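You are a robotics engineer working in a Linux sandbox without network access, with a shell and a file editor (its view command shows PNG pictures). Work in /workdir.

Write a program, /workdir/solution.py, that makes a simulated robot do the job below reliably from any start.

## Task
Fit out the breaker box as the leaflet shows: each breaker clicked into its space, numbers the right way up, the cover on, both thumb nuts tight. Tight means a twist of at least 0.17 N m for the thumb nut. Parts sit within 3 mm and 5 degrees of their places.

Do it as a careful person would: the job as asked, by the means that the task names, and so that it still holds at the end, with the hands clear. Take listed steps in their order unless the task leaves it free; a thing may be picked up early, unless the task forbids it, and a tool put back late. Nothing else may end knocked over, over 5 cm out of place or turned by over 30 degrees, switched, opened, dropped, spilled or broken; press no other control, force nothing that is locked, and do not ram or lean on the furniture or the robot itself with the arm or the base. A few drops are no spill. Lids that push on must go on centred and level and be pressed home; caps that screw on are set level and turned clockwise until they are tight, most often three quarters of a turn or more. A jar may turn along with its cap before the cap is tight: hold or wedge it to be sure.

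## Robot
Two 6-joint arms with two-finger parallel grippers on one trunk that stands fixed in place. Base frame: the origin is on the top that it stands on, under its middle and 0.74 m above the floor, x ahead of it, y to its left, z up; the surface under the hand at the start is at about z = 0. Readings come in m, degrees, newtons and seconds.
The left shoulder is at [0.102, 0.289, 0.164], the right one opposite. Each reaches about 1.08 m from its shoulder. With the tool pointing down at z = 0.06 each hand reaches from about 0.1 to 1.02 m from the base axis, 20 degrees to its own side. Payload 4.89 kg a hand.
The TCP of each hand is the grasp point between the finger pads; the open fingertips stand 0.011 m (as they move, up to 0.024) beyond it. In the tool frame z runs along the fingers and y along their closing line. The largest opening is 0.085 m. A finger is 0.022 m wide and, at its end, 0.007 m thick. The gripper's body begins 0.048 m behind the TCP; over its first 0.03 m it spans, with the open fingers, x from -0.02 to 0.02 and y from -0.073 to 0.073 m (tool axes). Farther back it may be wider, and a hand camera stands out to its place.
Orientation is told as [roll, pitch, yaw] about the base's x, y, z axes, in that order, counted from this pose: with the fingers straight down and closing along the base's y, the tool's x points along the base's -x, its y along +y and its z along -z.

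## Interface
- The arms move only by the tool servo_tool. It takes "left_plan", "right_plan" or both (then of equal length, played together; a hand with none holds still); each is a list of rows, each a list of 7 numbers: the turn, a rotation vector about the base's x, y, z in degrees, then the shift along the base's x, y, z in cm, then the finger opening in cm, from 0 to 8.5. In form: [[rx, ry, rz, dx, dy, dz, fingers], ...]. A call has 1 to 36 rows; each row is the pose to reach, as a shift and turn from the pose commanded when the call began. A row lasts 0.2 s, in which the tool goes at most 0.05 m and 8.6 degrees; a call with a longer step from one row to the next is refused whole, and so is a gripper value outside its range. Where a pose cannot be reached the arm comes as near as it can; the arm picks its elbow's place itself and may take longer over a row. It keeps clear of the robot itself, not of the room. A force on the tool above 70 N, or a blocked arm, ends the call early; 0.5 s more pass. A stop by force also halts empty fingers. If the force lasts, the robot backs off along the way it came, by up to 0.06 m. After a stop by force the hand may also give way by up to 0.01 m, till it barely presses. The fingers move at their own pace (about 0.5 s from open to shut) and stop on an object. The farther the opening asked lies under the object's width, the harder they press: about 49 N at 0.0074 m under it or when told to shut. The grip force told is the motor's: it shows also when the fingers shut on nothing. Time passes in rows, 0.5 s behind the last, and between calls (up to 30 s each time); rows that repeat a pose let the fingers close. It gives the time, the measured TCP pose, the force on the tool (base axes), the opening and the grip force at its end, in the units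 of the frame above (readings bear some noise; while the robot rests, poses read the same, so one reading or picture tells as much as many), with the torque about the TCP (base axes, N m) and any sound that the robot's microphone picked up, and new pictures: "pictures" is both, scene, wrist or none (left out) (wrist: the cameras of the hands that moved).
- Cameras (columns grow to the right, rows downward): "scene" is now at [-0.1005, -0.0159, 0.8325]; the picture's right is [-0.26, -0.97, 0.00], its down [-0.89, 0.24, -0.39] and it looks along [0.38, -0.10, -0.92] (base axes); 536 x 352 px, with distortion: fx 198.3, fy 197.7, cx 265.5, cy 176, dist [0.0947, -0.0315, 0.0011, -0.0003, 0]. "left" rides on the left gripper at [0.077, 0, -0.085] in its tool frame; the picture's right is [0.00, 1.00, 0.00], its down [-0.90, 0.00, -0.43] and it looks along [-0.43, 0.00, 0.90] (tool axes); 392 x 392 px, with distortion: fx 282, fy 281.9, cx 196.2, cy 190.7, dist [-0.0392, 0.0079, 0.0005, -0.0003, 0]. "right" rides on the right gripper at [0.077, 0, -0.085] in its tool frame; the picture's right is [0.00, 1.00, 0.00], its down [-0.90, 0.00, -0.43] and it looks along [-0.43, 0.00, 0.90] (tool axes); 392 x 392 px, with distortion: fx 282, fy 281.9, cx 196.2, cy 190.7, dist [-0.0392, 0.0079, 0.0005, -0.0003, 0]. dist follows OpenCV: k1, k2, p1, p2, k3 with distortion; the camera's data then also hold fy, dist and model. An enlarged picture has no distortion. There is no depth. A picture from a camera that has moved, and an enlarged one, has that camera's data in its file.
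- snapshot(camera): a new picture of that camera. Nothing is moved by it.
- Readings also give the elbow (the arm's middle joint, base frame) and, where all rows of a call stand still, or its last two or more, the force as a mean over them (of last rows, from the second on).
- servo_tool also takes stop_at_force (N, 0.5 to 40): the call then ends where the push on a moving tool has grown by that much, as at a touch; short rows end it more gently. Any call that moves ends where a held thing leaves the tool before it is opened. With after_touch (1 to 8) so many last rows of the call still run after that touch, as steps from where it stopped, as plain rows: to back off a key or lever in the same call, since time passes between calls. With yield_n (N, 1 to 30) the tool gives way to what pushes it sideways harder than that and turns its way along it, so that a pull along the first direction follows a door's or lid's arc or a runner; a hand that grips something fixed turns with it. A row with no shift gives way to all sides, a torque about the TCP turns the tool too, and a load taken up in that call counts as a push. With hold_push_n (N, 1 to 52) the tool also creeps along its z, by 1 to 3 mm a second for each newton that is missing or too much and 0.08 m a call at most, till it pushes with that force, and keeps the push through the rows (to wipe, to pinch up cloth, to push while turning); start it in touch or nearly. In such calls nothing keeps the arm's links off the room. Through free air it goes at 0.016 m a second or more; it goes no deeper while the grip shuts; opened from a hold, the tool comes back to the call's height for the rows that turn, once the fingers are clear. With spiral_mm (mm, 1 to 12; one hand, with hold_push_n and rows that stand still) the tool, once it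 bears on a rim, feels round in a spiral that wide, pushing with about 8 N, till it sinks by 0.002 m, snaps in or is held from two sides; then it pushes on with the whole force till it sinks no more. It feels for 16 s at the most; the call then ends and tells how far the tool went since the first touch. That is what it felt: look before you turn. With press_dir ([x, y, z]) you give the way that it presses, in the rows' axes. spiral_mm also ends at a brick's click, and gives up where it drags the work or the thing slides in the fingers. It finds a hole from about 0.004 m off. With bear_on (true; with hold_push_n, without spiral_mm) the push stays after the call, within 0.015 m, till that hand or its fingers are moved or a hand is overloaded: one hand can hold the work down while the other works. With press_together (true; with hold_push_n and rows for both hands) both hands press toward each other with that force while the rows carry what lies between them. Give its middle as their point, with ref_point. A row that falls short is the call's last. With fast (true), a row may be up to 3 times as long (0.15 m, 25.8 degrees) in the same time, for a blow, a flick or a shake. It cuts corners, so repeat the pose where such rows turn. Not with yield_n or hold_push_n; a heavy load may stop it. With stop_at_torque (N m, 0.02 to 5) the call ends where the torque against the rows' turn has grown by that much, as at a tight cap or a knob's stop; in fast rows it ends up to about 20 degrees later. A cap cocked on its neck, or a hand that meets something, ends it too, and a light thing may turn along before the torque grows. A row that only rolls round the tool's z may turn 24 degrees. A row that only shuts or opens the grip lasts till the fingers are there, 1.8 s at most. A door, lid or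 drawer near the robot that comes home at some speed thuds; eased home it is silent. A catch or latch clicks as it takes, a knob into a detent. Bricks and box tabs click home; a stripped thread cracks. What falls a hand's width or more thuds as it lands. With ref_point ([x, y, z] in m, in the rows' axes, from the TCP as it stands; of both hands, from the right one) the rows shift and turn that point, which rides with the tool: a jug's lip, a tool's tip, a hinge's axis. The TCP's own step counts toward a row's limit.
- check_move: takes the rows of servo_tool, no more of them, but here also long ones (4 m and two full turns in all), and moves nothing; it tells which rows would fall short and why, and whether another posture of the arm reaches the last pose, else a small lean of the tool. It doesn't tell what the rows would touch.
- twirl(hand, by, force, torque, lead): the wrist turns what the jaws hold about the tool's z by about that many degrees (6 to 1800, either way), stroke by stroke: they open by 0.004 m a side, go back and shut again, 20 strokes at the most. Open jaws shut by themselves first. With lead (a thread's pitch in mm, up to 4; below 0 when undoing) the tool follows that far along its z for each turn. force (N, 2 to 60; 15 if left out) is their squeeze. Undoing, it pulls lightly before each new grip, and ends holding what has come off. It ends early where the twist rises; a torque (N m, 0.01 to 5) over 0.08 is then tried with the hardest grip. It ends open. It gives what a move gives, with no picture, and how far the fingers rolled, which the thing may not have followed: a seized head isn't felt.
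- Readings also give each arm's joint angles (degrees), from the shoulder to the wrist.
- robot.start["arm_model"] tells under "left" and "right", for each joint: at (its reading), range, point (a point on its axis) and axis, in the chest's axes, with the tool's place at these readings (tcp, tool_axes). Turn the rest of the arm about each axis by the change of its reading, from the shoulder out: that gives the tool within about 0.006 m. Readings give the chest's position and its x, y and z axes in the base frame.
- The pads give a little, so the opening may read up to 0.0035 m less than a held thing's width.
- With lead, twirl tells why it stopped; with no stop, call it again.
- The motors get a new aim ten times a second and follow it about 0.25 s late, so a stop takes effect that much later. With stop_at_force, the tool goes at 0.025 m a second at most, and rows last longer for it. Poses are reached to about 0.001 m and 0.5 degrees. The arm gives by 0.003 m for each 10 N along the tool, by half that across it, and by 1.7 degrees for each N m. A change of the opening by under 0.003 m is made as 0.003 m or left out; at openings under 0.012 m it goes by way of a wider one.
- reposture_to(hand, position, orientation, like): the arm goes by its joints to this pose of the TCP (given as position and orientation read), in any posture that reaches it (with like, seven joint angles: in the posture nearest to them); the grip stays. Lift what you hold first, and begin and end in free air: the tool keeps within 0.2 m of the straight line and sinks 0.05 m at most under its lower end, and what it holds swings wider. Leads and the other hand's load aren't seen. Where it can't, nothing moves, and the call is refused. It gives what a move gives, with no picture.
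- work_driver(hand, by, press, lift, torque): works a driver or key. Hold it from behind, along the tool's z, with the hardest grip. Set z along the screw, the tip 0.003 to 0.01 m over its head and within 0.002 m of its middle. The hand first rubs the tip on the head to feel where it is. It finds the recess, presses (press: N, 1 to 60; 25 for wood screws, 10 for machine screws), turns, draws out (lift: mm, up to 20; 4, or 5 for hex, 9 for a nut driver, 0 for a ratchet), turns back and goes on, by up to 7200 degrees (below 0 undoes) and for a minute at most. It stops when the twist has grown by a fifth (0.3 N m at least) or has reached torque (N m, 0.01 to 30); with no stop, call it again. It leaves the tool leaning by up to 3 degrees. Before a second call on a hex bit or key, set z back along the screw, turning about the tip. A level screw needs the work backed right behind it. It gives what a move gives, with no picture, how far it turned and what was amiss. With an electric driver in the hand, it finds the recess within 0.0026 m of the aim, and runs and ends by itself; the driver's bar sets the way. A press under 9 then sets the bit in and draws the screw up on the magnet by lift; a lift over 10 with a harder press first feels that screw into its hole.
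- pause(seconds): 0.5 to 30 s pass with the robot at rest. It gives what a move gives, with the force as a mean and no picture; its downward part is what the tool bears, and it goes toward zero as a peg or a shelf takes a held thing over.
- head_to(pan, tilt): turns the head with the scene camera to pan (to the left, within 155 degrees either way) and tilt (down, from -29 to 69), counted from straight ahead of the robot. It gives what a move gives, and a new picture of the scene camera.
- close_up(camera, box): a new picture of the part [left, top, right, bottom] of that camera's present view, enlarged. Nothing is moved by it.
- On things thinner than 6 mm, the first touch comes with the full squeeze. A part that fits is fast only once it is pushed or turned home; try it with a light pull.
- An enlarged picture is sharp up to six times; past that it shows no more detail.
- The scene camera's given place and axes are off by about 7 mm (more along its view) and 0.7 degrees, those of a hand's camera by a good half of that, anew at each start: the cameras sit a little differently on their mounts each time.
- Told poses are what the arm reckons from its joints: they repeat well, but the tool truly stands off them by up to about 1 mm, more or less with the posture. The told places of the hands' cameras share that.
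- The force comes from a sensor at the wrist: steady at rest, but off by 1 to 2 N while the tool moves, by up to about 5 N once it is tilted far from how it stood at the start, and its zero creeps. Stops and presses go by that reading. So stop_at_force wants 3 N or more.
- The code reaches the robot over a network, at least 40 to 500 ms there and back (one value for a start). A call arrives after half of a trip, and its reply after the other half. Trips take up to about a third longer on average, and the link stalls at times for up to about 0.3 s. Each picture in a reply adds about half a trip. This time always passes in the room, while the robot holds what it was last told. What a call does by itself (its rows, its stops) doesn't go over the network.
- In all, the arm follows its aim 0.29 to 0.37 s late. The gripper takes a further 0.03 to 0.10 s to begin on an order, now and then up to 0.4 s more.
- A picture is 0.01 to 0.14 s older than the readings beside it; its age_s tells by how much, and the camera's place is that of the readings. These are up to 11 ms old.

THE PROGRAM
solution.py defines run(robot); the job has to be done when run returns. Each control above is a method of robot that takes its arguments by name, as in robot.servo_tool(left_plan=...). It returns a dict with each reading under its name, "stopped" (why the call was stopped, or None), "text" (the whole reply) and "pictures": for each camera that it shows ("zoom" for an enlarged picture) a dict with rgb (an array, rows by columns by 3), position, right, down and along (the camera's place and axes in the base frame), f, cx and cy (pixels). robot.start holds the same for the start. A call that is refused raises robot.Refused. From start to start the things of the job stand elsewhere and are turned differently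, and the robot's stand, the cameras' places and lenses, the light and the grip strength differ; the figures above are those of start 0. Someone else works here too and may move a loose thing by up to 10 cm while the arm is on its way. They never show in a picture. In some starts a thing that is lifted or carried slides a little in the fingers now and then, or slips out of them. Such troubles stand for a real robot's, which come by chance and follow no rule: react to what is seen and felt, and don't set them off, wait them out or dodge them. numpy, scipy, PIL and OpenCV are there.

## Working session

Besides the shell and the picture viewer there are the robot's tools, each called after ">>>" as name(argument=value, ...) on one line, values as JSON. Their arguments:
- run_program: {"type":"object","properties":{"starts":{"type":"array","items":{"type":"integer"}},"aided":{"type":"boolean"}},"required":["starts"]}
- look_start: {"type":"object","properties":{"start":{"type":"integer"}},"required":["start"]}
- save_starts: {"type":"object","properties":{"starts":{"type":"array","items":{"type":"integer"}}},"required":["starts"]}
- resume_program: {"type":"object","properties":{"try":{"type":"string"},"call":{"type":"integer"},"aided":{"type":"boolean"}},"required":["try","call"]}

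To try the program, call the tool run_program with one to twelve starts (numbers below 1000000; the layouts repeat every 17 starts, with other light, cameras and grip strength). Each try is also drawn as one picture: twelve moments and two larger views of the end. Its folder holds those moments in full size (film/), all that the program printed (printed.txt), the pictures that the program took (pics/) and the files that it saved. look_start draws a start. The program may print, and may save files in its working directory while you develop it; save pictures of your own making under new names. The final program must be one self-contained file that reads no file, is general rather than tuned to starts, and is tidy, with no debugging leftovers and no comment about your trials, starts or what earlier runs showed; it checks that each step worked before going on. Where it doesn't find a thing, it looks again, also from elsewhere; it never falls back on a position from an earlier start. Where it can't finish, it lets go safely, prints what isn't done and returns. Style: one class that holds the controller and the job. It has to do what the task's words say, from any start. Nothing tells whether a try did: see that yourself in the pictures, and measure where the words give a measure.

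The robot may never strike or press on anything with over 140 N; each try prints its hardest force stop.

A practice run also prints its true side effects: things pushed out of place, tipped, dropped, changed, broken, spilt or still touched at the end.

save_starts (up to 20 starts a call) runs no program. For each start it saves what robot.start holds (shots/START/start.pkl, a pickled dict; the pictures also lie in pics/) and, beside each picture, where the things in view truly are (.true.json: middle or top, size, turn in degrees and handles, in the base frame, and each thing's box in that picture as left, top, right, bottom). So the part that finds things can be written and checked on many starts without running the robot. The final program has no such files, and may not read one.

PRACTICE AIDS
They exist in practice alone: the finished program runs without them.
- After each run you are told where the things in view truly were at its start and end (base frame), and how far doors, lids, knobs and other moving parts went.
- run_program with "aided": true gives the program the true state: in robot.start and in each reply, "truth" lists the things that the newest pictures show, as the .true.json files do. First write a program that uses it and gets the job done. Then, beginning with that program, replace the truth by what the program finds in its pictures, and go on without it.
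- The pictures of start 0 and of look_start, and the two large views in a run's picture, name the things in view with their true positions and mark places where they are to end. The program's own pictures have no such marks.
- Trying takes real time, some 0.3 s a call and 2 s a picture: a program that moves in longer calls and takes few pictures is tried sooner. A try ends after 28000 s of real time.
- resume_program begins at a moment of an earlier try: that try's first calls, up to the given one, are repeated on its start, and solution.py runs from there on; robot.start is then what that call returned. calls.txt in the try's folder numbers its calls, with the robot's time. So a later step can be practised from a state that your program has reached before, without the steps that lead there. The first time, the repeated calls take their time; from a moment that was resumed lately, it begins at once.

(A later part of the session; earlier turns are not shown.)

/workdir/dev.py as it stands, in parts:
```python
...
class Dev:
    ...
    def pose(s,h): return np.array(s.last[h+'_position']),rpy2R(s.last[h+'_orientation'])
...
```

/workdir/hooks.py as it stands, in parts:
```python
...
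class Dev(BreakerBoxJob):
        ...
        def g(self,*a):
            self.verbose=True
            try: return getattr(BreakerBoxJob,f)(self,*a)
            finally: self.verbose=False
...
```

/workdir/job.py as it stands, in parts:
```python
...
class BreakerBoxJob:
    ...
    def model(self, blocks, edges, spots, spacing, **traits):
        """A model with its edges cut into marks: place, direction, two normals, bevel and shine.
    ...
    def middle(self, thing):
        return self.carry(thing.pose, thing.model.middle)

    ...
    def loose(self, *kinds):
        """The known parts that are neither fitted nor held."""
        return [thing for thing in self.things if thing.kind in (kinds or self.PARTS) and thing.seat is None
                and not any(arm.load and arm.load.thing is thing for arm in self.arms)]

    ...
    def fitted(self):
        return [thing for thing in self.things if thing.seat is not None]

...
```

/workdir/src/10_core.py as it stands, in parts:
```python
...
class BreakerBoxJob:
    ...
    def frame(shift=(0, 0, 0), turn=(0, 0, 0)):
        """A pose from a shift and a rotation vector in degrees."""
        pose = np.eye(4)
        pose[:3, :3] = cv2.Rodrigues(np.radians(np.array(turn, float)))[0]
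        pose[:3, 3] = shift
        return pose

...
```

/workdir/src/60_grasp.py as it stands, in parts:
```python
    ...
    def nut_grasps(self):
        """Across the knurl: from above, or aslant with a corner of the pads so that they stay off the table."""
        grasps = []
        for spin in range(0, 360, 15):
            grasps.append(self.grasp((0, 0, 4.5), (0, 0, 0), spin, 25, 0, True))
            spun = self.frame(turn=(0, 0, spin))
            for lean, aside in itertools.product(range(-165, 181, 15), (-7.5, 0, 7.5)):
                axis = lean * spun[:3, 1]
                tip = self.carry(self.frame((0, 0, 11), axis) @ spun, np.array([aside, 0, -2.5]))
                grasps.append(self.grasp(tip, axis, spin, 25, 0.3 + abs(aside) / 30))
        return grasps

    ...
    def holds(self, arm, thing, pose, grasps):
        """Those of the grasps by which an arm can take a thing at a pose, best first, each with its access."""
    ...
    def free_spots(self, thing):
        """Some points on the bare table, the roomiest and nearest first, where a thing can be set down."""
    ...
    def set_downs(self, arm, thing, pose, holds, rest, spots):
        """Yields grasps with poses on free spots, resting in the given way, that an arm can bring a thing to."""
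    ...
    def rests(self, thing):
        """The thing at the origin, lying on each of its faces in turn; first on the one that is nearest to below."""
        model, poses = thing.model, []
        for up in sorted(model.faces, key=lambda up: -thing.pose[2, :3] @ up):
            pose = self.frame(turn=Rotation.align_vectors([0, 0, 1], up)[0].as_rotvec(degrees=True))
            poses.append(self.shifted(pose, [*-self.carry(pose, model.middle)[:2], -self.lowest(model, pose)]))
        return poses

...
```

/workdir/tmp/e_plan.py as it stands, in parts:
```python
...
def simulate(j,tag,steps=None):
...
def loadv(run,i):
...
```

```bash
cd /workdir; cat src/70_handle.py src/80_job.py
```

```text
    # ------------------------------------------------------------------ handling the parts

    def holding(self, arm):
        width = arm.load.grasp.width
        return max(width - 0.005, 0.0012) < self.reading(arm, "opening") < width + 0.003

    def check_grip(self, arm, slipped):
        """Gives the load up as lost, and notes where, if it is no longer between the fingers."""
        if slipped:
            self.call("servo_tool", **self.plan_rows(arm, [arm.aim] * 3))
        if not self.holding(arm):
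            load, arm.load = arm.load, None
            self.lost = self.carry(self.tool(arm) @ load.pose, load.thing.model.middle)
            self.forget(load.thing)
            arm.grip = min(self.WIDE, float(self.reading(arm, "opening")) + 0.008)
            raise RuntimeError(f"the {load.thing.kind} has slipped out")

    def pick(self, arm, thing, grasp):
        """Takes a part, after a last look at it from just above, and lifts it. A grasp that fails gets a strike."""
        model, others, goal = thing.model, self.obstacles(thing), thing.pose @ grasp.pose
        way = self.access(arm, thing, thing.pose, grasp, others)
        above = self.shifted(goal, (0, 0, way.height))
        arm.failed.append(goal)
        arm.grip = way.opening
        self.travel(arm, way.hover)
        if not self.reaches(arm, goal, above):
            arm.failed.append(goal)
            raise RuntimeError(f"the {arm.name} arm doesn't reach the {thing.kind} that way")
        pose, support, count = self.fit(model, thing.pose, [self.picture(arm)], (1, 1, 0.3, 0.2, 0.2, 1),
                                        (2.5, 2, 1.5), others)
        if count > 20 and (support < 0.45 or self.apart(pose, thing.pose)[0] > 0.003):
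            raise RuntimeError(f"the {thing.kind} has been moved")
        if self.slide(arm, goal, stop_at_force=7):
            if self.apart(self.tool(arm), goal)[0] > 0.006:
                raise RuntimeError(f"a finger met something on its way to the {thing.kind}")
            self.slide(arm, arm.aim @ self.frame((0, 0, -0.004)))
        self.set_grip(arm, 0)
        pose = self.between_pads(np.linalg.inv(self.tool(arm)) @ thing.pose, grasp)
        arm.load = Record(thing=thing, grasp=grasp, pose=pose, origin=thing.pose, looks=model)
        if not self.holding(arm):
            arm.load, arm.grip = None, way.opening
            raise RuntimeError(f"the fingers missed the {thing.kind}")
        self.note_load(arm, self.picture(arm))
        self.lift_off(arm)
        arm.failed.pop()
        self.slide(arm, above, step=0.015)

    def lift_off(self, arm):
        """The first, careful part of a lift; what doesn't come is left where it is."""
        kind = arm.load.thing.kind
        if self.slide(arm, self.shifted(arm.aim, (0, 0, 0.015)), step=0.004, stop_at_force=14):
            self.let_go(arm)
            raise RuntimeError(f"the {kind} is stuck")

    def between_pads(self, pose, grasp):
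        """A thing's pose in the tool once the pads have centred and squared it."""
        ideal = np.linalg.inv(grasp.pose)
        shift, turn = self.difference(ideal, pose)
        return self.frame(ideal[:3, 3] + shift * [1, 0, 1], turn * [0, 1, 0]) @ self.shifted(ideal, -ideal[:3, 3])

    def note_load(self, arm, view):
        """Notes just how the load looks in the fingers, to tell later how far it has slid."""
        load, tool, others = arm.load, self.tool(arm), self.obstacles()
        spread = np.minimum(load.thing.model.slack, (1, 0.2, 0.2, 0.05, 0.05, 0.05))
        pose, support, _ = self.fit(load.thing.model, tool @ load.pose, [view], spread, (2, 1.5, 1), others,
                                    axes=tool[:3, :3])
        if support > 0.5:
            load.pose, load.looks = np.linalg.inv(tool) @ pose, self.as_seen(load.thing.model, pose, view, others)

    def check_load(self, arm, view):
        """Measures how the load sits in the fingers, where it may have slid along the pads or turned between them."""
        load, tool, model = arm.load, self.tool(arm), arm.load.thing.model

        def refit(looks, pose, reaches):
            return self.fit(looks, tool @ pose, [view], model.slack, reaches, axes=tool[:3, :3])

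        best = refit(load.looks, load.pose, (2, 1.5, 1.2, 1, 1, 1))
        if best[1] < 0.7:
            slips = [self.frame((x, 0, z), (0, turn, 0)) @ load.pose for x, z, turn in
                     itertools.product((-0.005, 0, 0.005), (0, 0.005), (-16, -8, 0, 8, 16))]
            best = max([best] + [refit(model, pose, (4, 3, 2, 1.5, 1, 1)) for pose in slips],
                       key=lambda result: result[1])
            load.looks = self.as_seen(model, best[0], view, self.table) if best[1] > 0.6 else load.looks
        if best[1] > 0.45:
            load.pose = np.linalg.inv(tool) @ best[0]

    def present_grasp(self, arm):
        return Record(pose=np.linalg.inv(arm.load.pose), width=arm.load.grasp.width, cost=0)

    def let_go(self, arm):
        """Opens the fingers and draws them back along their length."""
        load, arm.load = arm.load, None
        load.thing.pose, load.thing.inspected = self.tool(arm) @ load.pose, None
        self.set_grip(arm, load.grasp.width + (0.012 if load.thing.kind == "nut" else 0.008))
        self.slide(arm, arm.aim @ self.frame((0, 0, -self.HOVER)), step=0.02)

    def set_down(self, arm, place):
        """Stands the load on the table at a pose, feeling for the touch."""
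        def tool(height):
            return self.shifted(place @ np.linalg.inv(arm.load.pose), (0, 0, height))

        planned = tool(0)
        arm.failed.append(planned)
        self.travel(arm, self.inverse(arm, tool(0.04)))
        self.check_load(arm, self.picture(arm))
        if ((np.array(self.apart(planned, tool(0))) > (0.003, 2)).any()
                and not self.access(arm, arm.load.thing, place, self.present_grasp(arm), self.obstacles())
                or not self.reaches(arm, tool(0), tool(0) @ self.frame((0, 0, -self.HOVER)))):
            arm.failed.append(planned)
            raise RuntimeError(f"the {arm.load.thing.kind} can't be set down there as it sits in the fingers")
        arm.failed.pop()
        self.slide(arm, tool(0.018))
        self.slide(arm, tool(-0.006), step=0.003, stop_at_force=4)
        arm.load.thing.moved = True
        self.let_go(arm)

    def line_up(self, arm, seat, height):
        """Brings the load over its seat in the box, by pictures of both. Gives the tool's pose when it is home."""
        def home():
            return self.box.pose @ seat @ np.linalg.inv(arm.load.pose)

        for _ in range(4):
            self.travel(arm, self.inverse(arm, self.shifted(home(), (0, 0, height))))
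            view = self.picture(arm)
            self.check_load(arm, view)
            if arm.load.thing.kind != "cover" and not self.check_box([view]):
                raise RuntimeError("the box isn't in sight")
            distance, angle = self.apart(arm.aim, self.shifted(home(), (0, 0, height)))
            if distance < 0.004 and angle < 3:
                return home()
        raise RuntimeError(f"the {arm.load.thing.kind} can't be lined up with its place")

    def height_over(self, arm, home):
        return self.tool(arm)[2, 3] - home[2, 3]

    def nudges(self):
        """Small shifts along and across the box to try, in turn, when a part lands on an edge."""
        steps = [(0, 0), (0.8, 0), (-0.8, 0), (0, 1.2), (0, -1.2), (1.6, 0), (-1.6, 0), (0, 2.4), (0, -2.4)]
        return [self.box.pose[:3, :2] @ step / 1000 for step in steps]

    def feel_down(self, arm, goal, clear, force):
        """Moves to a height over a pose, then down till the load touches. Gives the height that is left."""
        self.slide(arm, self.shifted(goal, (0, 0, clear)))
        self.slide(arm, self.shifted(goal, (0, 0, -0.003)), step=0.003, stop_at_force=force)
        return self.height_over(arm, goal)

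    def ease_up(self, arm):
        self.slide(arm, self.shifted(arm.aim, (0, 0, 0.004)))

    def plug_breaker(self, arm, seat):
        """Lowers a breaker between its neighbours onto the bus and presses it. Tells whether it has clicked."""
        home, nudges = self.line_up(arm, seat, 0.08), self.nudges()
        last, height = 0.08, self.feel_down(arm, home, 0.068, 8)
        while height > 0.005:
            self.ease_up(arm)
            if height > last - 0.003:
                nudges.pop(0)
            if not nudges:
                return False
            last, height = height, self.feel_down(arm, self.shifted(home, nudges[0]), height + 0.004, 8)
        touch = self.tool(arm)
        for depth in (0.006, 0.010, 0.014, 0.017):
            if "snap" not in self.heard:
                self.slide(arm, self.shifted(touch, (0, 0, -depth)), step=0.002)
        self.slide(arm, self.tool(arm))
        return "snap" in self.heard

    def preview(self, arm, tool):
        """Measures the box from where the hand will stand with the cover, which then hides most of it."""
        arm.grip = self.WIDE
        self.travel(arm, self.inverse(arm, self.shifted(tool, (0, 0, 0.04))))
        if not self.check_box([self.picture(arm)]):
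            raise RuntimeError("the box isn't in sight")

    def lay_cover(self, arm, seat):
        """Lowers the cover, the held end first so that the slot finds its way along the breakers."""
        home, clear = self.line_up(arm, seat, 0.04), 0.022
        tab = self.carry(home @ arm.load.pose, arm.load.grasp.pose[:3, 3] * [1, 0, 0])
        hinge = self.unit(self.cross(self.box.pose[:3, 3] - tab, np.array([0, 0, 1.0])))
        slanted = self.frame(tab, 2 * hinge) @ self.shifted(home, -tab)
        for nudge in self.nudges():
            if self.feel_down(arm, self.shifted(slanted, nudge), clear, 4) < 0.003:
                self.slide(arm, self.shifted(home, nudge), stop_at_force=6)
                return True
            self.slide(arm, self.shifted(arm.aim, (0, 0, clear - self.height_over(arm, slanted))))
        return False

    def screw_nut(self, arm, seat):
        """Sets a nut on its stud, where it sinks deeper than with its rim on the tip, and turns it till it is tight."""
        home = self.line_up(arm, seat, 0.03)
        on_tip = self.feel_down(arm, home @ self.frame((0, 0.0055, 0)), 0.014, 4)
        self.ease_up(arm)
        if self.feel_down(arm, home, on_tip + 0.004, 4) > on_tip - 0.0014:
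            self.play(arm, [arm.aim] * 3, hold_push_n=6, spiral_mm=4)
            arm.aim = self.tool(arm)
        if not 0.002 < self.height_over(arm, home) < on_tip - 0.0014:
            return False
        rolled, stop = 0, None
        while not stop and rolled < 4000:
            reply = self.call("twirl", hand=arm.name, by=720, force=15, torque=self.NUT_TORQUE, lead=1)
            rolled, stop = rolled + max(100, reply["fingers rolled"]), reply["stopped"]
        tight = "torque asked" in (stop or "") and rolled > 1000
        if not tight:
            self.call("twirl", hand=arm.name, by=-min(rolled + 360, 1800), force=30, lead=-1)
        arm.aim = self.tool(arm)
        if not tight:
            self.set_grip(arm, 0)
            self.lift_off(arm)
        return tight

    # ------------------------------------------------------------------ the job

    def make_move(self, move):
        """Carries out a planned move: to a free spot or into a seat."""
        arm, thing = move.arm, move.thing
        if thing.kind == "cover" and move.seat is not None and not self.on_box(thing):
            self.preview(arm, self.box.pose @ move.seat @ move.grasp.pose)
        self.pick(arm, thing, move.grasp)
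        if move.seat is None:
            return self.set_down(arm, move.place)
        fit_in = {"cover": self.lay_cover, "nut": self.screw_nut}.get(thing.kind, self.plug_breaker)
        for _ in range(3):
            self.heard = ""
            if fit_in(arm, move.seat):
                self.let_go(arm)
                return self.confirm(arm, thing, move.seat)
            self.raise_load(arm)
        raise RuntimeError(f"the {thing.kind} doesn't go into its place")

    def raise_load(self, arm):
        """Draws the load straight up till it is higher than the box and all in it."""
        bottom = self.lowest(arm.load.thing.model, arm.aim @ arm.load.pose)
        self.slide(arm, self.shifted(arm.aim, (0, 0, max(0.0, 0.092 - bottom))), step=0.01)

    def confirm(self, arm, thing, seat):
        """Books a part as fitted. A breaker has clicked and a nut is tight; the cover must be seen to be down."""
        thing.pose = self.box.pose @ seat
        if thing.kind == "cover":
            if not self.refit(thing, self.close_views(arm, thing)):
                raise RuntimeError("the cover isn't where it was put")
            points = thing.model.marks[:, :3]
            if (self.carry(thing.pose, points) - self.carry(self.box.pose @ seat, points))[:, 2].max() > 0.003:
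                raise RuntimeError("the cover isn't right down")
        thing.seat = seat
        self.move_box(self.box.pose)
        if thing.kind in self.BREAKERS:
            self.check_box([self.picture(arm)])

    def attempt(self, action, *arguments):
        """Does something that may go wrong. Tells whether it went well."""
        try:
            action(*arguments)
        except (RuntimeError, self.robot.Refused) as trouble:
            self.mishap(trouble)
            return False
        return True

    def mishap(self, trouble):
        print(f"Trouble: {trouble}.")

    def put_away(self, arm):
        """Sets the load down on a free spot, upright if that can be done, or else back where it was taken from."""
        load, thing = arm.load, arm.load.thing
        self.raise_load(arm)
        thing.pose, spots = self.tool(arm) @ load.pose, self.free_spots(thing)
        holds = [(self.present_grasp(arm), Record(cost=0, hover=self.angles(arm)))]
        places = (place for rest in (np.eye(4), *self.rests(thing)) if thing.kind != "cover"
                  for _, place in self.set_downs(arm, thing, thing.pose, holds, rest, spots))
        self.set_down(arm, next(places, load.origin))

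    def lower_load(self, arm):
        """The last way to empty a hand: lowers the load where it is till it touches, and lets go."""
        height = self.lowest(arm.load.thing.model, arm.aim @ arm.load.pose)
        self.slide(arm, self.shifted(arm.aim, (0, 0, -height - 0.005)), step=0.004, stop_at_force=4)
        self.let_go(arm)

    def draw_clear(self, arm):
        """Draws an empty hand back along its fingers and up, out from among the things."""
        if arm.aim[2, 3] < 0.14:
            self.set_grip(arm, arm.grip)
            self.slide(arm, arm.aim @ self.frame((0, 0, -self.HOVER)), step=0.02)
        if self.lost is not None and not self.parked(arm):
            self.slide(arm, self.shifted(arm.aim, (0, 0, max(0.0, 0.2 - arm.aim[2, 3]))))

    def recover(self):
        """After a mishap: empties the hands and draws them clear."""
        for arm in self.arms:
            arm.aim = self.tool(arm)
            for way in (self.put_away, self.put_away, self.put_away, self.lower_load):
                if arm.load:
                    self.attempt(way, arm)
            self.attempt(self.draw_clear, arm)

    def on_box(self, thing):
        """Whether some of a thing lies in the box or over it."""
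        points = self.carry(np.linalg.inv(self.box.pose) @ thing.pose, thing.model.marks[:, :3])
        return (abs(points[:, :2]) < (0.122, 0.082)).all(1).any()

    def advance(self, kind, seats):
        """Does the next thing toward seating a part: looks for it, looks at it closely, or moves something.

        What has fallen into the box is taken out first.
        """
        if not self.box_known:
            self.find_box()
        if self.lost is not None:
            self.find_near(self.PARTS, self.lost)
            self.unsearched, self.lost = self.search_order(self.lost), None
        things = [thing for thing in self.loose() if self.on_box(thing)][:1] or self.loose(kind)
        if not things:
            return self.search_on(kind)
        move = self.plan(things, seats if things[0].kind == kind else [])
        unseen = [thing for thing in things if thing.inspected is None]
        if move is None and not unseen:
            self.lost = self.middle(things[0])
            self.forget(things[0])
            raise RuntimeError(f"no hand can take hold of the {things[0].kind}")
        if move is None:
            self.inspect(self.nearer_arm(self.middle(unseen[0])), unseen[0])
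        elif move.thing.inspected is not move.arm:
            self.inspect(move.arm, move.thing)
        else:
            move.thing.inspected, move.thing.failures = None, move.thing.failures + 1
            self.make_move(move)
            move.thing.failures -= 1

    def install(self, kind, seats):
        """Fits one part of a kind into one of the given seats, moving it or its neighbours first where need be."""
        count, patience = len(self.fitted()), 100
        self.unsearched = self.search_order(self.box.pose[:3, 3])
        while len(self.fitted()) == count:
            if patience < 0 or self.state["time_s"] > self.TIME_LIMIT:
                raise LookupError(f"no way was found to bring the {kind} to its place")
            patience -= 1
            if not self.attempt(self.advance, kind, seats):
                patience -= 5
                self.recover()

    def steps(self):
        """The leaflet's steps in their order: a name, the kind of part, and its seats in the box's frame."""
        for kind in self.BREAKERS:
            for number, (wanted, x) in enumerate(self.SPACES, 1):
                if wanted == kind:
                    yield f"the {kind} breaker in space {number}", kind, [self.frame((x / 1000, 0, 0.011))]
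        yield "the cover", "cover", [self.frame((0, 0, 0.056), (0, 0, yaw)) for yaw in (0, 180)]
        for name, y in (("the upper nut", 0.068), ("the lower nut", -0.068)):
            yield name, "nut", [self.frame((0, y, 0.058), (0, 0, yaw)) for yaw in range(0, 360, 45)]

    def work(self):
        left = list(self.steps())
        try:
            if not any(self.attempt(self.survey) for _ in range(3)):
                raise LookupError("the table couldn't be looked over")
            while left:
                self.install(*left[0][1:])
                left.pop(0)
        except LookupError as trouble:
            print(f"Stopped, as {trouble}. Not done: {', '.join(step[0] for step in left)}.")
            self.recover()
        for arm in self.arms:
            self.attempt(self.park, arm)


def run(robot):
    BreakerBoxJob(robot).work()
```

```bash
cd /workdir; cat build.py hooks.py tmp/t_none.py tmp/t_drop.py tmp/e_plan.py off.py tmp/lg.sh
```

```text
# build.py [dev file]: concatenates src parts into solution.py (dev build appends hooks)
import sys,glob
src=''.join(open(f).read() for f in sorted(glob.glob('/workdir/src/[0-9]*.py')))
open('/workdir/job.py','w').write(src)
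if len(sys.argv)>1:
    src+='\n\n'+open('/workdir/hooks.py').read()+'\n\n'+open(sys.argv[1]).read()
open('/workdir/solution.py','w').write(src)
print(len(src.split('\n')),'lines')
import os, pickle, time, traceback, functools
np.set_printoptions(precision=4, suppress=True, linewidth=200)
LOG=open('log.txt','w')
def log(*a): print(*a,file=LOG,flush=True)
def r1(x,k=1): return np.round(np.array(x,float),k).tolist()
class Dev(BreakerBoxJob):
    nview=0; truth={}; ncall=0; verbose=False; quiet=0; t0=time.time()
    def now(self): return '[%d %.0fs]'%(self.ncall,self.state['time_s'])
    def call(self,name,**k):
        r=super().call(name,**k); self.ncall+=1
        e=[l for l in r['text'].split('\n') if not l.startswith(("left_","right_","chest","head","time_s","truth")) and "joints allow" not in l and l.strip()]
        arm=[a for a in self.arms if a.name+'_plan' in k or k.get('hand')==a.name]
        odd=r.get('stopped') or (e and name not in('close_up','head_to','snapshot'))
        if name=='check_move': odd='fall short' in r['text']
        if arm and (odd or self.verbose):
            a=arm[0]; p=self.tool(a)[:3,3]; F=self.reading(a,'wrist_force')
            if self.box is not None and self.verbose: p=self.carry(np.linalg.inv(self.box.pose),p); F=F@self.box.pose[:3,:3]
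            log('      *',self.now(),name,a.name,'p',r1(p*1000),'F',r1(F),'T',r1(self.reading(a,'torque'),2),'open',r1(self.reading(a,'opening')*1000),[x[:230] for x in e])
        if r.get('truth') and name in('close_up','head_to','snapshot'): self.truth=r['truth']
        return r
    def picture(self,camera,around=None):
        v=super().picture(camera,around); self.nview+=1; v.id=self.nview
        d=dict(camera=camera.name,mount=camera.mount,holder=v.holder,focal=v.focal,centre=v.centre,rgb=v.rgb,robot=v.robot,truth=self.truth,time=self.state['time_s'],wood=camera.wood,
               things=[(t.kind,t.pose,t.seat) for t in self.things],loads=[(a.name,a.load.thing.kind,a.load.pose) for a in self.arms if a.load])
        pickle.dump(d,open('v%03d.pkl'%v.id,'wb'))
        return v
    def fit(self,*a,**k):
        r=super().fit(*a,**k); self.lastfits.append(r); return r
    lastfits=[]
    def sups(self): s=' '.join('%.2f/%d'%r[1:] for r in self.lastfits[:3])+(' best %.2f of %d'%(max(r[1] for r in self.lastfits),len(self.lastfits)) if len(self.lastfits)>3 else ''); self.lastfits=[]; return s
    def desc(self,t): return '%s@%s tilt %.0f'%(t.kind,r1(self.middle(t)*1000,1),np.degrees(np.arccos(np.clip(t.pose[2,2],-1,1))))
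    def detect(self,kinds,views,area,fallen=False):
        t0=time.process_time(); r=super().detect(kinds,views,area,fallen)
        if kinds: log(self.now(),'detect','FALLEN %s %s cpu %.0f'%(kinds,r1(area,3),time.process_time()-t0) if fallen else '',len(kinds),'v',[v.id for v in views],[self.desc(t)+' m%.2f'%t.merit for t in r])
        return r
    def calibrate(self,arm):
        self.lastfits=[]; r=super().calibrate(arm); log(self.now(),'calibrate',arm.name,r,self.sups(),r1(self.box.pose[:3,3]*1000),r1(np.degrees(np.arctan2(self.box.pose[1,0],self.box.pose[0,0])),2)); return r
    def refit(self,t,views,*a):
        self.lastfits=[]; p=t.pose; r=super().refit(t,views,*a); log('   refit',self.desc(t),r,self.sups(),'v',[v.id for v in views],'moved %.1f'%(1000*np.linalg.norm(self.middle(t)-self.carry(p,t.model.middle)))); return r
    def plan(self,things,seats):
        t=time.process_time(); m=super().plan(things,seats)
        if m is None: log(self.now(),'plan NONE',[self.desc(x) for x in things]); return m
        T=m.thing.pose@m.grasp.pose
        log(self.now(),'plan',m.arm.name,self.desc(m.thing),'w%.0f lean %.0f'%(m.grasp.width*1000,np.degrees(np.arccos(min(1,-T[2,2])))),'SEAT' if m.seat is not None else 'to %s lean %.0f up %.0f'%(r1(m.place[:2,3]*1000,0),np.degrees(np.arccos(min(1,-(m.place@m.grasp.pose)[2,2]))),m.place[2,2]),'cpu %.1f'%(time.process_time()-t)); return m
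    def pick(self,arm,thing,grasp):
        self.lastfits=[]; super().pick(arm,thing,grasp)
    def set_grip(self,arm,o):
        if o==0: log('   hover',self.sups(),'v',self.nview)
        super().set_grip(arm,o)
    def check_load(self,arm,view):
        self.lastfits=[]; p=arm.load.pose; super().check_load(arm,view); d=self.difference(p,arm.load.pose); g=self.difference(np.linalg.inv(arm.load.grasp.pose),arm.load.pose)
        log('   load v%d'%view.id,self.sups(),'change',r1(d[0]*1000),r1(d[1]),'vs ideal',r1(g[0]*1000),r1(g[1]),'open',r1(self.reading(arm,'opening')*1000))
    def note_load(self,arm,view):
        self.lastfits=[]; p=arm.load.pose; super().note_load(arm,view); d=self.difference(p,arm.load.pose)
        log('   grip v%d'%view.id,self.sups(),'marks',len(arm.load.looks.marks),'change',r1(d[0]*1000),r1(d[1]),'open',r1(self.reading(arm,'opening')*1000))
    DROPS=0; dropping=False; ndrop=0
    def travel(self,arm,goal):
        if not hasattr(self,'rng'): self.rng=np.random.default_rng(int(1e4*abs(self.robot.start['left_position'][0]))+self.ncall)
        self.dropping=bool(arm.load) and self.rng.uniform()<self.dropchance(arm) and goal is not None and abs(goal-self.angles(arm)).max()>0.2
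        try: super().travel(arm,goal)
        finally: self.dropping=False
    def dropchance(self,arm): return self.DROPS
    def droprow(self,n): return int(n*self.rng.uniform()**0.6)
    def plan_rows(self,arm,poses):
        r=super().plan_rows(arm,poses)
        if self.dropping and len(poses)<=34:
            rows=r[arm.name+'_plan']; k=min(self.droprow(len(rows)),len(rows)-1); log('   INDUCED DROP row',k,'of',len(rows)); del rows[k+2:]; self.dropping=False
            for row in rows[k:]: row[6]=min(8.5,arm.load.grasp.width*100+2)
        return r
    def check_box(self,views):
        self.lastfits=[]; p=self.box.pose
        try: return super().check_box(views)
        finally: d=self.difference(p,self.box.pose); log('   box v%d'%views[0].id,self.sups(),'change',r1(d[0]@p[:3,:3]*1000),r1(d[1][2],2))
    def loud(f):
        def g(self,*a):
            self.verbose=True
            try: return getattr(BreakerBoxJob,f)(self,*a)
            finally: self.verbose=False
        return g
    plug_breaker=loud('plug_breaker'); lay_cover=loud('lay_cover'); screw_nut=loud('screw_nut')
    def confirm(self,arm,t,seat):
        try: return super().confirm(arm,t,seat)
        finally:
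            if t.kind not in self.BREAKERS: log('   confirm',t.kind,t.seat is not None,'seat',r1((self.box.pose@seat@self.frame(t.model.middle))[:3,3]*1000))
    def mishap(self,t):
        log(self.now(),'MISHAP',t,self.sups(),'v',self.nview,'lost',None if self.lost is None else r1(self.lost*1000,0)); print(self.now(),t)
    def recover(self):
        import sys
        if sys.exc_info()[0]: log(traceback.format_exc())
        super().recover()
    def install(self,kind,seats):
        log(self.now(),'=== install',kind,r1(seats[0][:3,3]*1000),'real %.0f'%(time.time()-self.t0))
        pickle.dump(dict(things=[(t.kind,t.pose,t.seat,t.moved) for t in self.things],mounts=[c.mount for c in (*self.arms,self.head)],wood=[c.wood for c in (*self.arms,self.head)],
            head=self.head.pose,surface=self.surface,uneven=self.uneven,furniture=self.furniture,nview=self.nview),open('state%04d.pkl'%self.ncall,'wb'))
        return super().install(kind,seats)
    def restore(self,f):
        d=pickle.load(open(f,'rb'))
        for k,p,s,m in d['things']:
            t=self.add(k,p); t.seat=s; t.moved=m
            if k=='box': self.box=t
        for c,m,w in zip((*self.arms,self.head),d['mounts'],d['wood']): c.mount=m; c.wood=w
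        self.head.pose=d['head']; self.surface=d['surface']; self.uneven=d['uneven']; self.furniture=d['furniture']
def resumed(robot,run,state):
    S=pickle.load(open('/workdir/runs/%s/start.pkl'%run,'rb')) if os.path.exists('/workdir/runs/%s/start.pkl'%run) else pickle.load(open('/workdir/shots/%s/start.pkl'%run.split('start')[1],'rb'))
    for k in ('arm_model','pictures'): robot.start[k]=S[k]
    j=Dev(robot); j.restore('/workdir/runs/%s/state%04d.pkl'%(run,state)); j.ncall=state
    for a in j.arms: a.grip=float(j.reading(a,'opening'))
    return j
def run(robot):
    pickle.dump({k:robot.start[k] for k in ('arm_model','pictures')},open('start.pkl','wb'))
    j=Dev(robot)
    try: j.work()
    except Exception: log(traceback.format_exc()); raise
    log(j.now(),'END real %.0f'%(time.time()-j.t0))
Dev.DROPS=0.2
def comb(self,kind):
    if not self.loose(kind): self.find_near([kind],self.box.pose[:3,3],0.16)
    if not self.loose(kind): raise LookupError('no %s is to be seen'%kind)
Dev.comb=comb
import sys; sys.path.insert(0,'/workdir')
from off import *
def load(run,k=0):
    s=int(run.split('start')[1]); j=mk(s); d=pickle.load(open(sorted(glob.glob(run+'/state*.pkl'))[k],'rb'))
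    for kk,p,se,m in d['things']:
        t=j.add(kk,p); t.seat=se
        if kk=='box': j.box=t
    j.surface=d['surface']; j.uneven=d['uneven']; j.furniture=np.vstack([j.furniture,d['furniture'][3:]])
    for t in j.loose('nut'): t.pose=j.frame([*t.pose[:2,3],0.009 if j.gap(j.placed(t.pose,t.model.solids),j.furniture)<0 else 0])
    return j
def simulate(j,tag,steps=None):
    out=[]
    for name,kind,seats in steps or j.steps():
        for n in range(8):
            t0=time.time(); m=j.plan(j.loose(kind),seats)
            if m is None: out.append('NONE:'+kind+str([ (j.middle(t)*1000).round(0) for t in j.loose(kind)])); print(tag,' '.join(out)); return
            a,t=m.arm,m.thing; T=t.pose@m.grasp.pose; w=j.access(a,t,t.pose,m.grasp,j.obstacles(t)); bad=''
            setq(j,j.other(a),j.parking(a)); a.grip=w.opening
            if not j.route(a,w.hover): bad+='!hover'
            setq(j,a,w.above,m.grasp.width); a.load=Record(thing=t,pose=np.linalg.inv(m.grasp.pose))
            dest=m.place if m.seat is None else j.box.pose@m.seat
            q=j.inverse(a,j.shifted(dest@m.grasp.pose,(0,0,0.08 if kind in j.BREAKERS and m.seat is not None else 0.04 if kind!='nut' else 0.03)))
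            way=j.route(a,q) if q is not None else None
            if not way: bad+='!carry'
            else:
                top=max(p[2,3] for u,v in zip(way,way[1:]) for _,p in j.sweep(a,u,v)) if len(way)>1 else 0
                if top>0.2: bad+='^%.0f'%(top*1000)
            setq(j,a,q); a.load=None; t.pose=dest; t.moved=True
            lean=lambda T:np.degrees(np.arccos(min(1,-T[2,2])))
            out.append(a.name[0].upper()+t.kind[0]+('*' if m.seat is not None else '(w%.0f %.0f>%.0f%s@%.0f,%.0f)'%(m.grasp.width*1000,lean(T),lean(dest@m.grasp.pose),'' if dest[2,2]>.9 else ' lie',*dest[:2,3]*1000))+bad+('[%.0fs]'%(time.time()-t0) if time.time()-t0>5 else ''))
            if m.seat is not None: t.seat=m.seat; break
    print(tag,' '.join(out),flush=True)
if __name__=='__main__':
    for run in sys.argv[1:]: simulate(load(run),run[5:])
def loadv(run,i):
    s=int(run.split('start')[1]); j=load(run,0); d=pickle.load(open(run+'/v%03d.pkl'%i,'rb')); j.things=[]
    st=pickle.load(open(sorted(glob.glob(run+'/state*.pkl'))[0],'rb'))
    for c,m,w in zip((*j.arms,j.head),st['mounts'],st['wood']): c.mount=m; c.wood=w
    j.head.pose=st['head']
    for kk,p,se in d['things']:
        t=j.add(kk,p); t.seat=se
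        if kk=='box': j.box=t
    return j
def why(j,arm,thing,pose,grasp,obstacles):
    tool=pose@grasp.pose
    if tool[2,2]>-0.35: return 'up'
    poses=[tool@j.frame((0,0,-b)) for b in (0,0.02,j.HOVER)]
    P=[j.inverse(arm,s) for s in poses+[j.shifted(tool,(0,0,j.HOVER))]]
    if any(a is None for a in P): return 'ik'
    nb=j.parked_body(j.other(arm)); R=np.array([j.room(arm,a,min(0.085,grasp.width+0.008),obstacles,neighbour=nb) for a in P])
    return 'hand %.0f own %.0f'%tuple(R.min(0)[:2]*1000)
import pickle,numpy as np,time,glob,cv2,importlib,sys
from job import *
np.set_printoptions(precision=3,suppress=True,linewidth=200)
def mk(start=0):
    class R: pass
    R.start=pickle.load(open(f'/workdir/shots/{start%17}/start.pkl','rb'))
    j=BreakerBoxJob(R); j.state=dict(j.state)
    for a in j.arms: setq(j,a,j.parking(a))
    return j
def setq(j,a,q,opening=0.085):
    T=j.forward(a,q)[0]; d=np.degrees(q)
    j.state[a.name+'_joint angles']=[d[0],d[1],0,*d[2:]]; j.state[a.name+'_position']=T[:3,3]
    j.state[a.name+'_orientation']=Rotation.from_matrix((T@j.TOOL_DOWN)[:3,:3]).as_euler('xyz',degrees=True); a.aim=T; j.state[a.name+'_opening']=opening
def view(j,run,i,mount=False):
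    d=pickle.load(open(f'{run}/v{i:03d}.pkl','rb'))
    cam={'left':j.arms[0],'right':j.arms[1],'scene':j.head}[d['camera']]
    if mount: cam.mount=d['mount']
    d['robot']=np.vstack([j.mast[:-1],d['robot'][3:]]) if d['robot'][2,2]>0.8 else d['robot']
    v=Record(camera=cam,holder=d['holder'],focal=d['focal'],centre=d['centre'],rgb=d['rgb'],robot=d['robot'],truth=d['truth'],id=i,things=d['things'])
    return j.develop(v)
sys.path.insert(0,'/workdir/tmp')
from mv import tile
def draw(j,v,items,sc=2,others=None):
    im=cv2.resize(v.rgb[:,:,::-1],None,fx=sc,fy=sc,interpolation=cv2.INTER_CUBIC); im=(255*(im/255.)**0.8).astype(np.uint8)
    for k,(m,p) in enumerate(items):
        o=np.vstack([j.table]+[j.placed(q,n.solids) for i,(n,q) in enumerate(items) if i!=k])
        mk_=j.visible_marks(m,p,v,o)
        for u in j.project(v,j.carry(p,mk_[:,:3]))[0]: cv2.circle(im,tuple(np.round(((u+.5)*sc-.5)*8).astype(int)),8,[(0,255,0),(0,0,255),(255,0,255),(255,255,0),(0,255,255),(255,80,0),(0,140,255)][k%7],-1,cv2.LINE_AA,3)
    return im
def yaw(p): return np.degrees(np.arctan2(p[1,0],p[0,0]))
def truth(run,n): return [t for t in pickle.load(open(run+'/truth.pkl','rb')) if t['name'].endswith(n)]
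def calmk(s):
    c=pickle.load(open('/workdir/tmp/cal.pkl','rb'))[s]; j=mk(s)
    for cam,m,w in zip([*j.arms,j.head],c['mounts'],c['wood']): cam.mount=m; cam.wood=w
    j.box=j.add('box',c['box']); return j,f'/workdir/runs/010_start{s}'
DATA=[0,1,2,3,5,6,7,9,10,12,13]
#!/bin/bash
# lg.sh run from to
awk -v a=$2 -v b=$3 '{ if (match($0,/\[[0-9]+ [0-9]+s\]/)) { split(substr($0,RSTART+1,RLENGTH-2),p," "); n=p[1] } if (n>=a && n<=b) print }' runs/$1/log.txt | grep -v "^  File\|^    [a-z^~]\|^Traceback\|^Runtime\|^ *\^\|^ *~\|^$" | cut -c1-${4:-260}
```

```bash
cd /workdir; python build.py; cat > tmp/e8.py <<'E'
from e_plan import *
def one(run,i,kind,mod=None):
    j=loadv(run,i)
    if mod: mod(j)
    print(run,i,[ (t.kind[:3],(j.middle(t)*1000).round(0),round(np.degrees(np.arccos(np.clip(t.pose[2,2],-1,1))))) for t in j.loose(kind)],flush=True)
    done=sum(t.kind==kind for t in j.fitted())
    steps=[s for s in j.steps() if s[1]==kind][done:done+1]
    t0=time.time(); simulate(j,'  ',steps); print('   %.0fs'%(time.time()-t0))
if __name__=='__main__':
    one('runs/021_start30',73,'double')
    one('runs/021_start33',115,'ground-fault')
    one('runs/021_start32',191,'nut')
    one('runs/021_start32',199,'nut')
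E
PYTHONPATH=$PYTHONPATH:/workdir/tmp OMP_NUM_THREADS=1 timeout 560 python tmp/e8.py
```

```text
1791 lines
runs/021_start30 73 [('dou', array([235., 393.,  30.]), 98)]
   Ld(w76 68>30@120,80) Ld*
   6s
runs/021_start33 115 [('gro', array([ 300., -111.,   38.]), 95)]
   Rg(w76 4>6 lie@233,-166)[16s] Lg(w76 30>60@156,-196) Rg*
   22s
runs/021_start32 191 [('nut', array([289., -62.,  73.]), 142), ('nut', array([ 230., -253.,   13.]), 0)]
   Rn(w25 0>0@160,-180)[7s] Rn*
   9s
runs/021_start32 199 [('nut', array([ 230., -252.,   18.]), 180), ('nut', array([289., -63.,  71.]), 83)]
   Rn(w25 3>3 lie@160,-180)[43s] Rn(w25 1>1 lie@160,-180)[38s] Rn(w25 0>0 lie@160,-180)[37s] Rn(w25 1>1 lie@160,-180)[36s] Rn(w25 0>0 lie@160,-180)[39s] Rn(w25 1>1 lie@160,-180)[36s] Rn(w25 0>0 lie@160,-180)[36s] Rn(w25 4>4 lie@160,-180)[24s]
   289s
```

```bash
cd /workdir; python - <<'E'
import re
p='src/60_grasp.py'; s=open(p).read()
s=s.replace("(-7.5, 0, 7.5)):","(-9, 0, 9)):").replace("np.array([aside, 0, -2.5]))","np.array([aside, 0, -1.8]))")
open(p,'w').write(s)
E
python build.py; cat > tmp/e9.py <<'E'
from e8 import *
import collections
j=loadv('runs/021_start32',199)
t=j.loose('nut')[0]; print(t.pose)
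for place in (t.pose, j.frame((0.16,-0.18,0.016),(180,0,0))):
  t.pose=place
  for arm in j.arms[1:]:
    t0=time.time(); H=j.holds(arm,t,t.pose,t.model.grasps)
    print(len(H),collections.Counter(round(np.degrees(np.arccos(-(t.pose@g.pose)[2,2]))) for g,w in H),time.time()-t0)
    spots=j.free_spots(t); print(spots)
    for rest in j.rests(t):
        t0=time.time(); S=list(itertools.islice(j.set_downs(arm,t,t.pose,H,rest,spots),12)); print(rest[2,2].round(2),len(S),'%.1f'%(time.time()-t0))
one('runs/021_start32',199,'nut')
E
PYTHONPATH=$PYTHONPATH:/workdir/tmp OMP_NUM_THREADS=1 timeout 560 python tmp/e9.py; cat tmp/o7.txt | tail -n +11
```

```text
1791 lines
[[ 0.183 -0.983  0.     0.23 ]
 [-0.983 -0.183 -0.    -0.252]
 [ 0.    -0.    -1.     0.026]
 [ 0.     0.     0.     1.   ]]
22 36  dou tilt 90 m1.66 sup 0.76 err 0 | old ['90 m1.79']
22 49  dou tilt 0 m1.74 sup 0.87 err 1 | old ['0 m1.73']
22 75  gro tilt 90 m1.78 sup 0.85 err 1 | old ['90 m1.78']
22 83  gro tilt 90 m1.80 sup 0.89 err 0 | old ['90 m1.80']
22 96  gro tilt 0 m1.73 sup 0.80 err 1 | old ['0 m1.74']
22 116  sin tilt 90 m1.73 sup 0.88 err 0 | old ['90 m1.73']
22 140  sin tilt 90 m1.86 sup 0.93 err 1 | old ['90 m1.93']
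22 148  sin tilt 90 m1.81 sup 0.92 err 1 | old ['90 m1.83']
22 161  sin tilt 90 m1.73 sup 0.89 err 1 | old ['90 m1.73']
22 174  sin tilt 0 m1.79 sup 0.85 err 1 | old ['0 m1.77']
22 182  sin tilt 66 m1.71 sup 0.74 err 0 | old ['66 m1.71']
22 194  sin tilt 160 m1.16 sup 0.41 err 75 | old ['66 m1.58']
22 206  sin tilt 66 m1.67 sup 0.73 err 1 | old ['66 m1.67']
23 29  dou tilt 152 m1.20 sup 0.48 err 534 | old ['175 m1.16']
23 35  | old []
23 45  dou tilt 171 m1.19 sup 0.42 err 551 | old ['172 m1.22']
23 51  | old []
23 61  dou tilt 168 m1.17 sup 0.49 err 542 | old ['156 m1.22']
23 94  | old []
23 104  dou tilt 170 m1.15 sup 0.48 err 542 | old ['135 m1.18']
23 110  | old []
25 28  dou tilt 90 m1.47 sup 0.64 err 0 | old ['90 m1.58']
25 41  dou tilt 90 m1.54 sup 0.83 err 1 | old ['90 m1.54']
25 82  gro tilt 90 m1.46 sup 0.72 err 2 | old ['90 m1.46']
28 34  gro tilt 90 m1.62 sup 0.86 err 1 | old ['90 m1.62']
28 64  gro tilt 90 m1.70 sup 0.84 err 1 | old ['90 m1.71']
28 99  sin tilt 0 m1.59 sup 0.74 err 0 | old ['0 m1.59']
28 107  sin tilt 91 m1.72 sup 0.83 err 1 | old ['91 m1.71']
28 120  sin tilt 33 m1.60 sup 0.72 err 1 | old ['33 m1.61']
28 128  sin tilt 0 m1.69 sup 0.79 err 1 | old ['0 m1.69']
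28 142  sin tilt 90 m1.73 sup 0.82 err 1 | old ['90 m1.83']/workdir/tmp/e9.py:9: RuntimeWarning: invalid value encountered in arccos
  print(len(H),collections.Counter(round(np.degrees(np.arccos(-(t.pose@g.pose)[2,2]))) for g,w in H),time.time()-t0)
Traceback (most recent call last):
  File "/workdir/tmp/e9.py", line 9, in <module>
    print(len(H),collections.Counter(round(np.degrees(np.arccos(-(t.pose@g.pose)[2,2]))) for g,w in H),time.time()-t0)
                 ~~~~~~~~~~~~~~~~~~~^^^^^^^^^^^^^^^^^^^^^^^^^^^^^^^^^^^^^^^^^^^^^^^^^^^^^^^^^^^^^^^^^^
  File "/workdir/tmp/e9.py", line 9, in <genexpr>
    print(len(H),collections.Counter(round(np.degrees(np.arccos(-(t.pose@g.pose)[2,2]))) for g,w in H),time.time()-t0)
                                     ~~~~~^^^^^^^^^^^^^^^^^^^^^^^^^^^^^^^^^^^^^^^^^^^^^^
ValueError: cannot convert float NaN to integer
```

```bash
cd /workdir; sed -i 's/np.arccos(-(t.pose@g.pose)\[2,2\])/np.arccos(min(1,-(t.pose@g.pose)[2,2]))/' tmp/e9.py; PYTHONPATH=$PYTHONPATH:/workdir/tmp OMP_NUM_THREADS=1 timeout 560 python tmp/e9.py; cat tmp/o7.txt | tail -n +42
```

```text
[[ 0.183 -0.983  0.     0.23 ]
 [-0.983 -0.183 -0.    -0.252]
 [ 0.    -0.    -1.     0.026]
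 [ 0.     0.     0.     1.   ]]
86 Counter({15: 25, 30: 23, 0: 19, 45: 13, 60: 6}) 1.468552827835083
[(np.float64(0.16010000000000002), np.float64(-0.18019999999999975), 0), (np.float64(0.2001), np.float64(-0.1201999999999997), 0), (np.float64(0.1001), np.float64(-0.18019999999999975), 0), (np.float64(0.2801), np.float64(-0.1201999999999997), 0)]
-1.0 0 4.8
0.0 0 0.7
0.0 0 1.1
0.0 0 0.1
-0.0 0 1.5
-0.0 0 0.0
0.0 0 1.8
0.0 0 0.1
0.0 0 2.9
-0.0 0 0.5
0.0 0 1.9
0.0 0 0.9
0.0 0 1.9
1.0 0 0.0
92 Counter({0: 44, 30: 20, 15: 18, 45: 8, 60: 2}) 1.7597551345825195
[(np.float64(0.16010000000000002), np.float64(-0.18019999999999975), 0), (np.float64(0.2001), np.float64(-0.1201999999999997), 0), (np.float64(0.1001), np.float64(-0.18019999999999975), 0), (np.float64(0.1401), np.float64(-0.1201999999999997), 0)]
-1.0 0 4.8
0.0 0 0.2
-0.0 0 0.0
-0.0 0 0.8
0.0 0 1.2
0.0 0 0.2
0.0 0 0.5
0.0 0 1.5
0.0 0 0.7
0.0 0 1.5
0.0 0 0.9
-0.0 0 1.2
0.0 0 0.8
1.0 0 0.0
runs/021_start32 199 [('nut', array([ 230., -252.,   18.]), 180), ('nut', array([289., -63.,  71.]), 83)]
28 150  sin tilt 90 m1.61 sup 0.77 err 1 | old ['90 m1.75']
29 63  sin tilt 90 m1.46 sup 0.79 err 1 | old ['90 m1.47']
29 107  nut tilt 0 m1.88 sup 0.90 err 1 | old ['0 m1.89']
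30 35  gro tilt 0 m1.61 sup 0.70 err 1 | old ['0 m1.60']
30 43  gro tilt 8 m1.67 sup 0.76 err 1 | old ['8 m1.67']
31 46  sin tilt 0 m1.64 sup 0.73 err 1 | old ['0 m1.64']
32 23  dou tilt 90 m1.63 sup 0.78 err 1 | old ['90 m1.63']
32 31  dou tilt 90 m1.54 sup 0.74 err 2 | old ['90 m1.58']
32 56  gro tilt 0 m1.37 sup 0.67 err 3 | old ['0 m1.37']
32 81  sin tilt 139 m1.39 sup 0.86 err 2 | old ['139 m1.40']
32 94  sin tilt 90 m1.38 sup 0.67 err 0 | old ['90 m1.43']
32 139  sin tilt 90 m1.50 sup 0.79 err 1 | old ['90 m1.50']
32 152  sin tilt 90 m1.58 sup 0.74 err 1 | old ['90 m1.59']
32 178  nut tilt 90 m1.25 sup 0.59 err 1 | old ['142 m1.32']
32 186  nut tilt 0 m1.79 sup 0.80 err 5 | old ['0 m1.78']
32 194  | old ['83 m1.25']
32 203  nut tilt 0 m1.74 sup 0.75 err 4 | old ['0 m1.75']
32 214  | old ['0 m1.73']
32 225  nut tilt 180 m1.65 sup 1.00 err 6 | old ['180 m1.64']
32 236  nut tilt 0 m1.71 sup 0.74 err 4 | old ['0 m1.74']
33 28  dou tilt 90 m1.53 sup 0.63 err 3 | old ['90 m1.53']
33 41  dou tilt 0 m1.56 sup 0.70 err 1 | old ['0 m1.56']
33 49  dou tilt 9 m1.60 sup 0.76 err 1 | old ['12 m1.51']
33 63  | old []
33 87  gro tilt 13 m1.52 sup 0.69 err 2 | old ['13 m1.48']
33 95  gro tilt 95 m1.49 sup 0.67 err 1 | old ['95 m1.55']
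```

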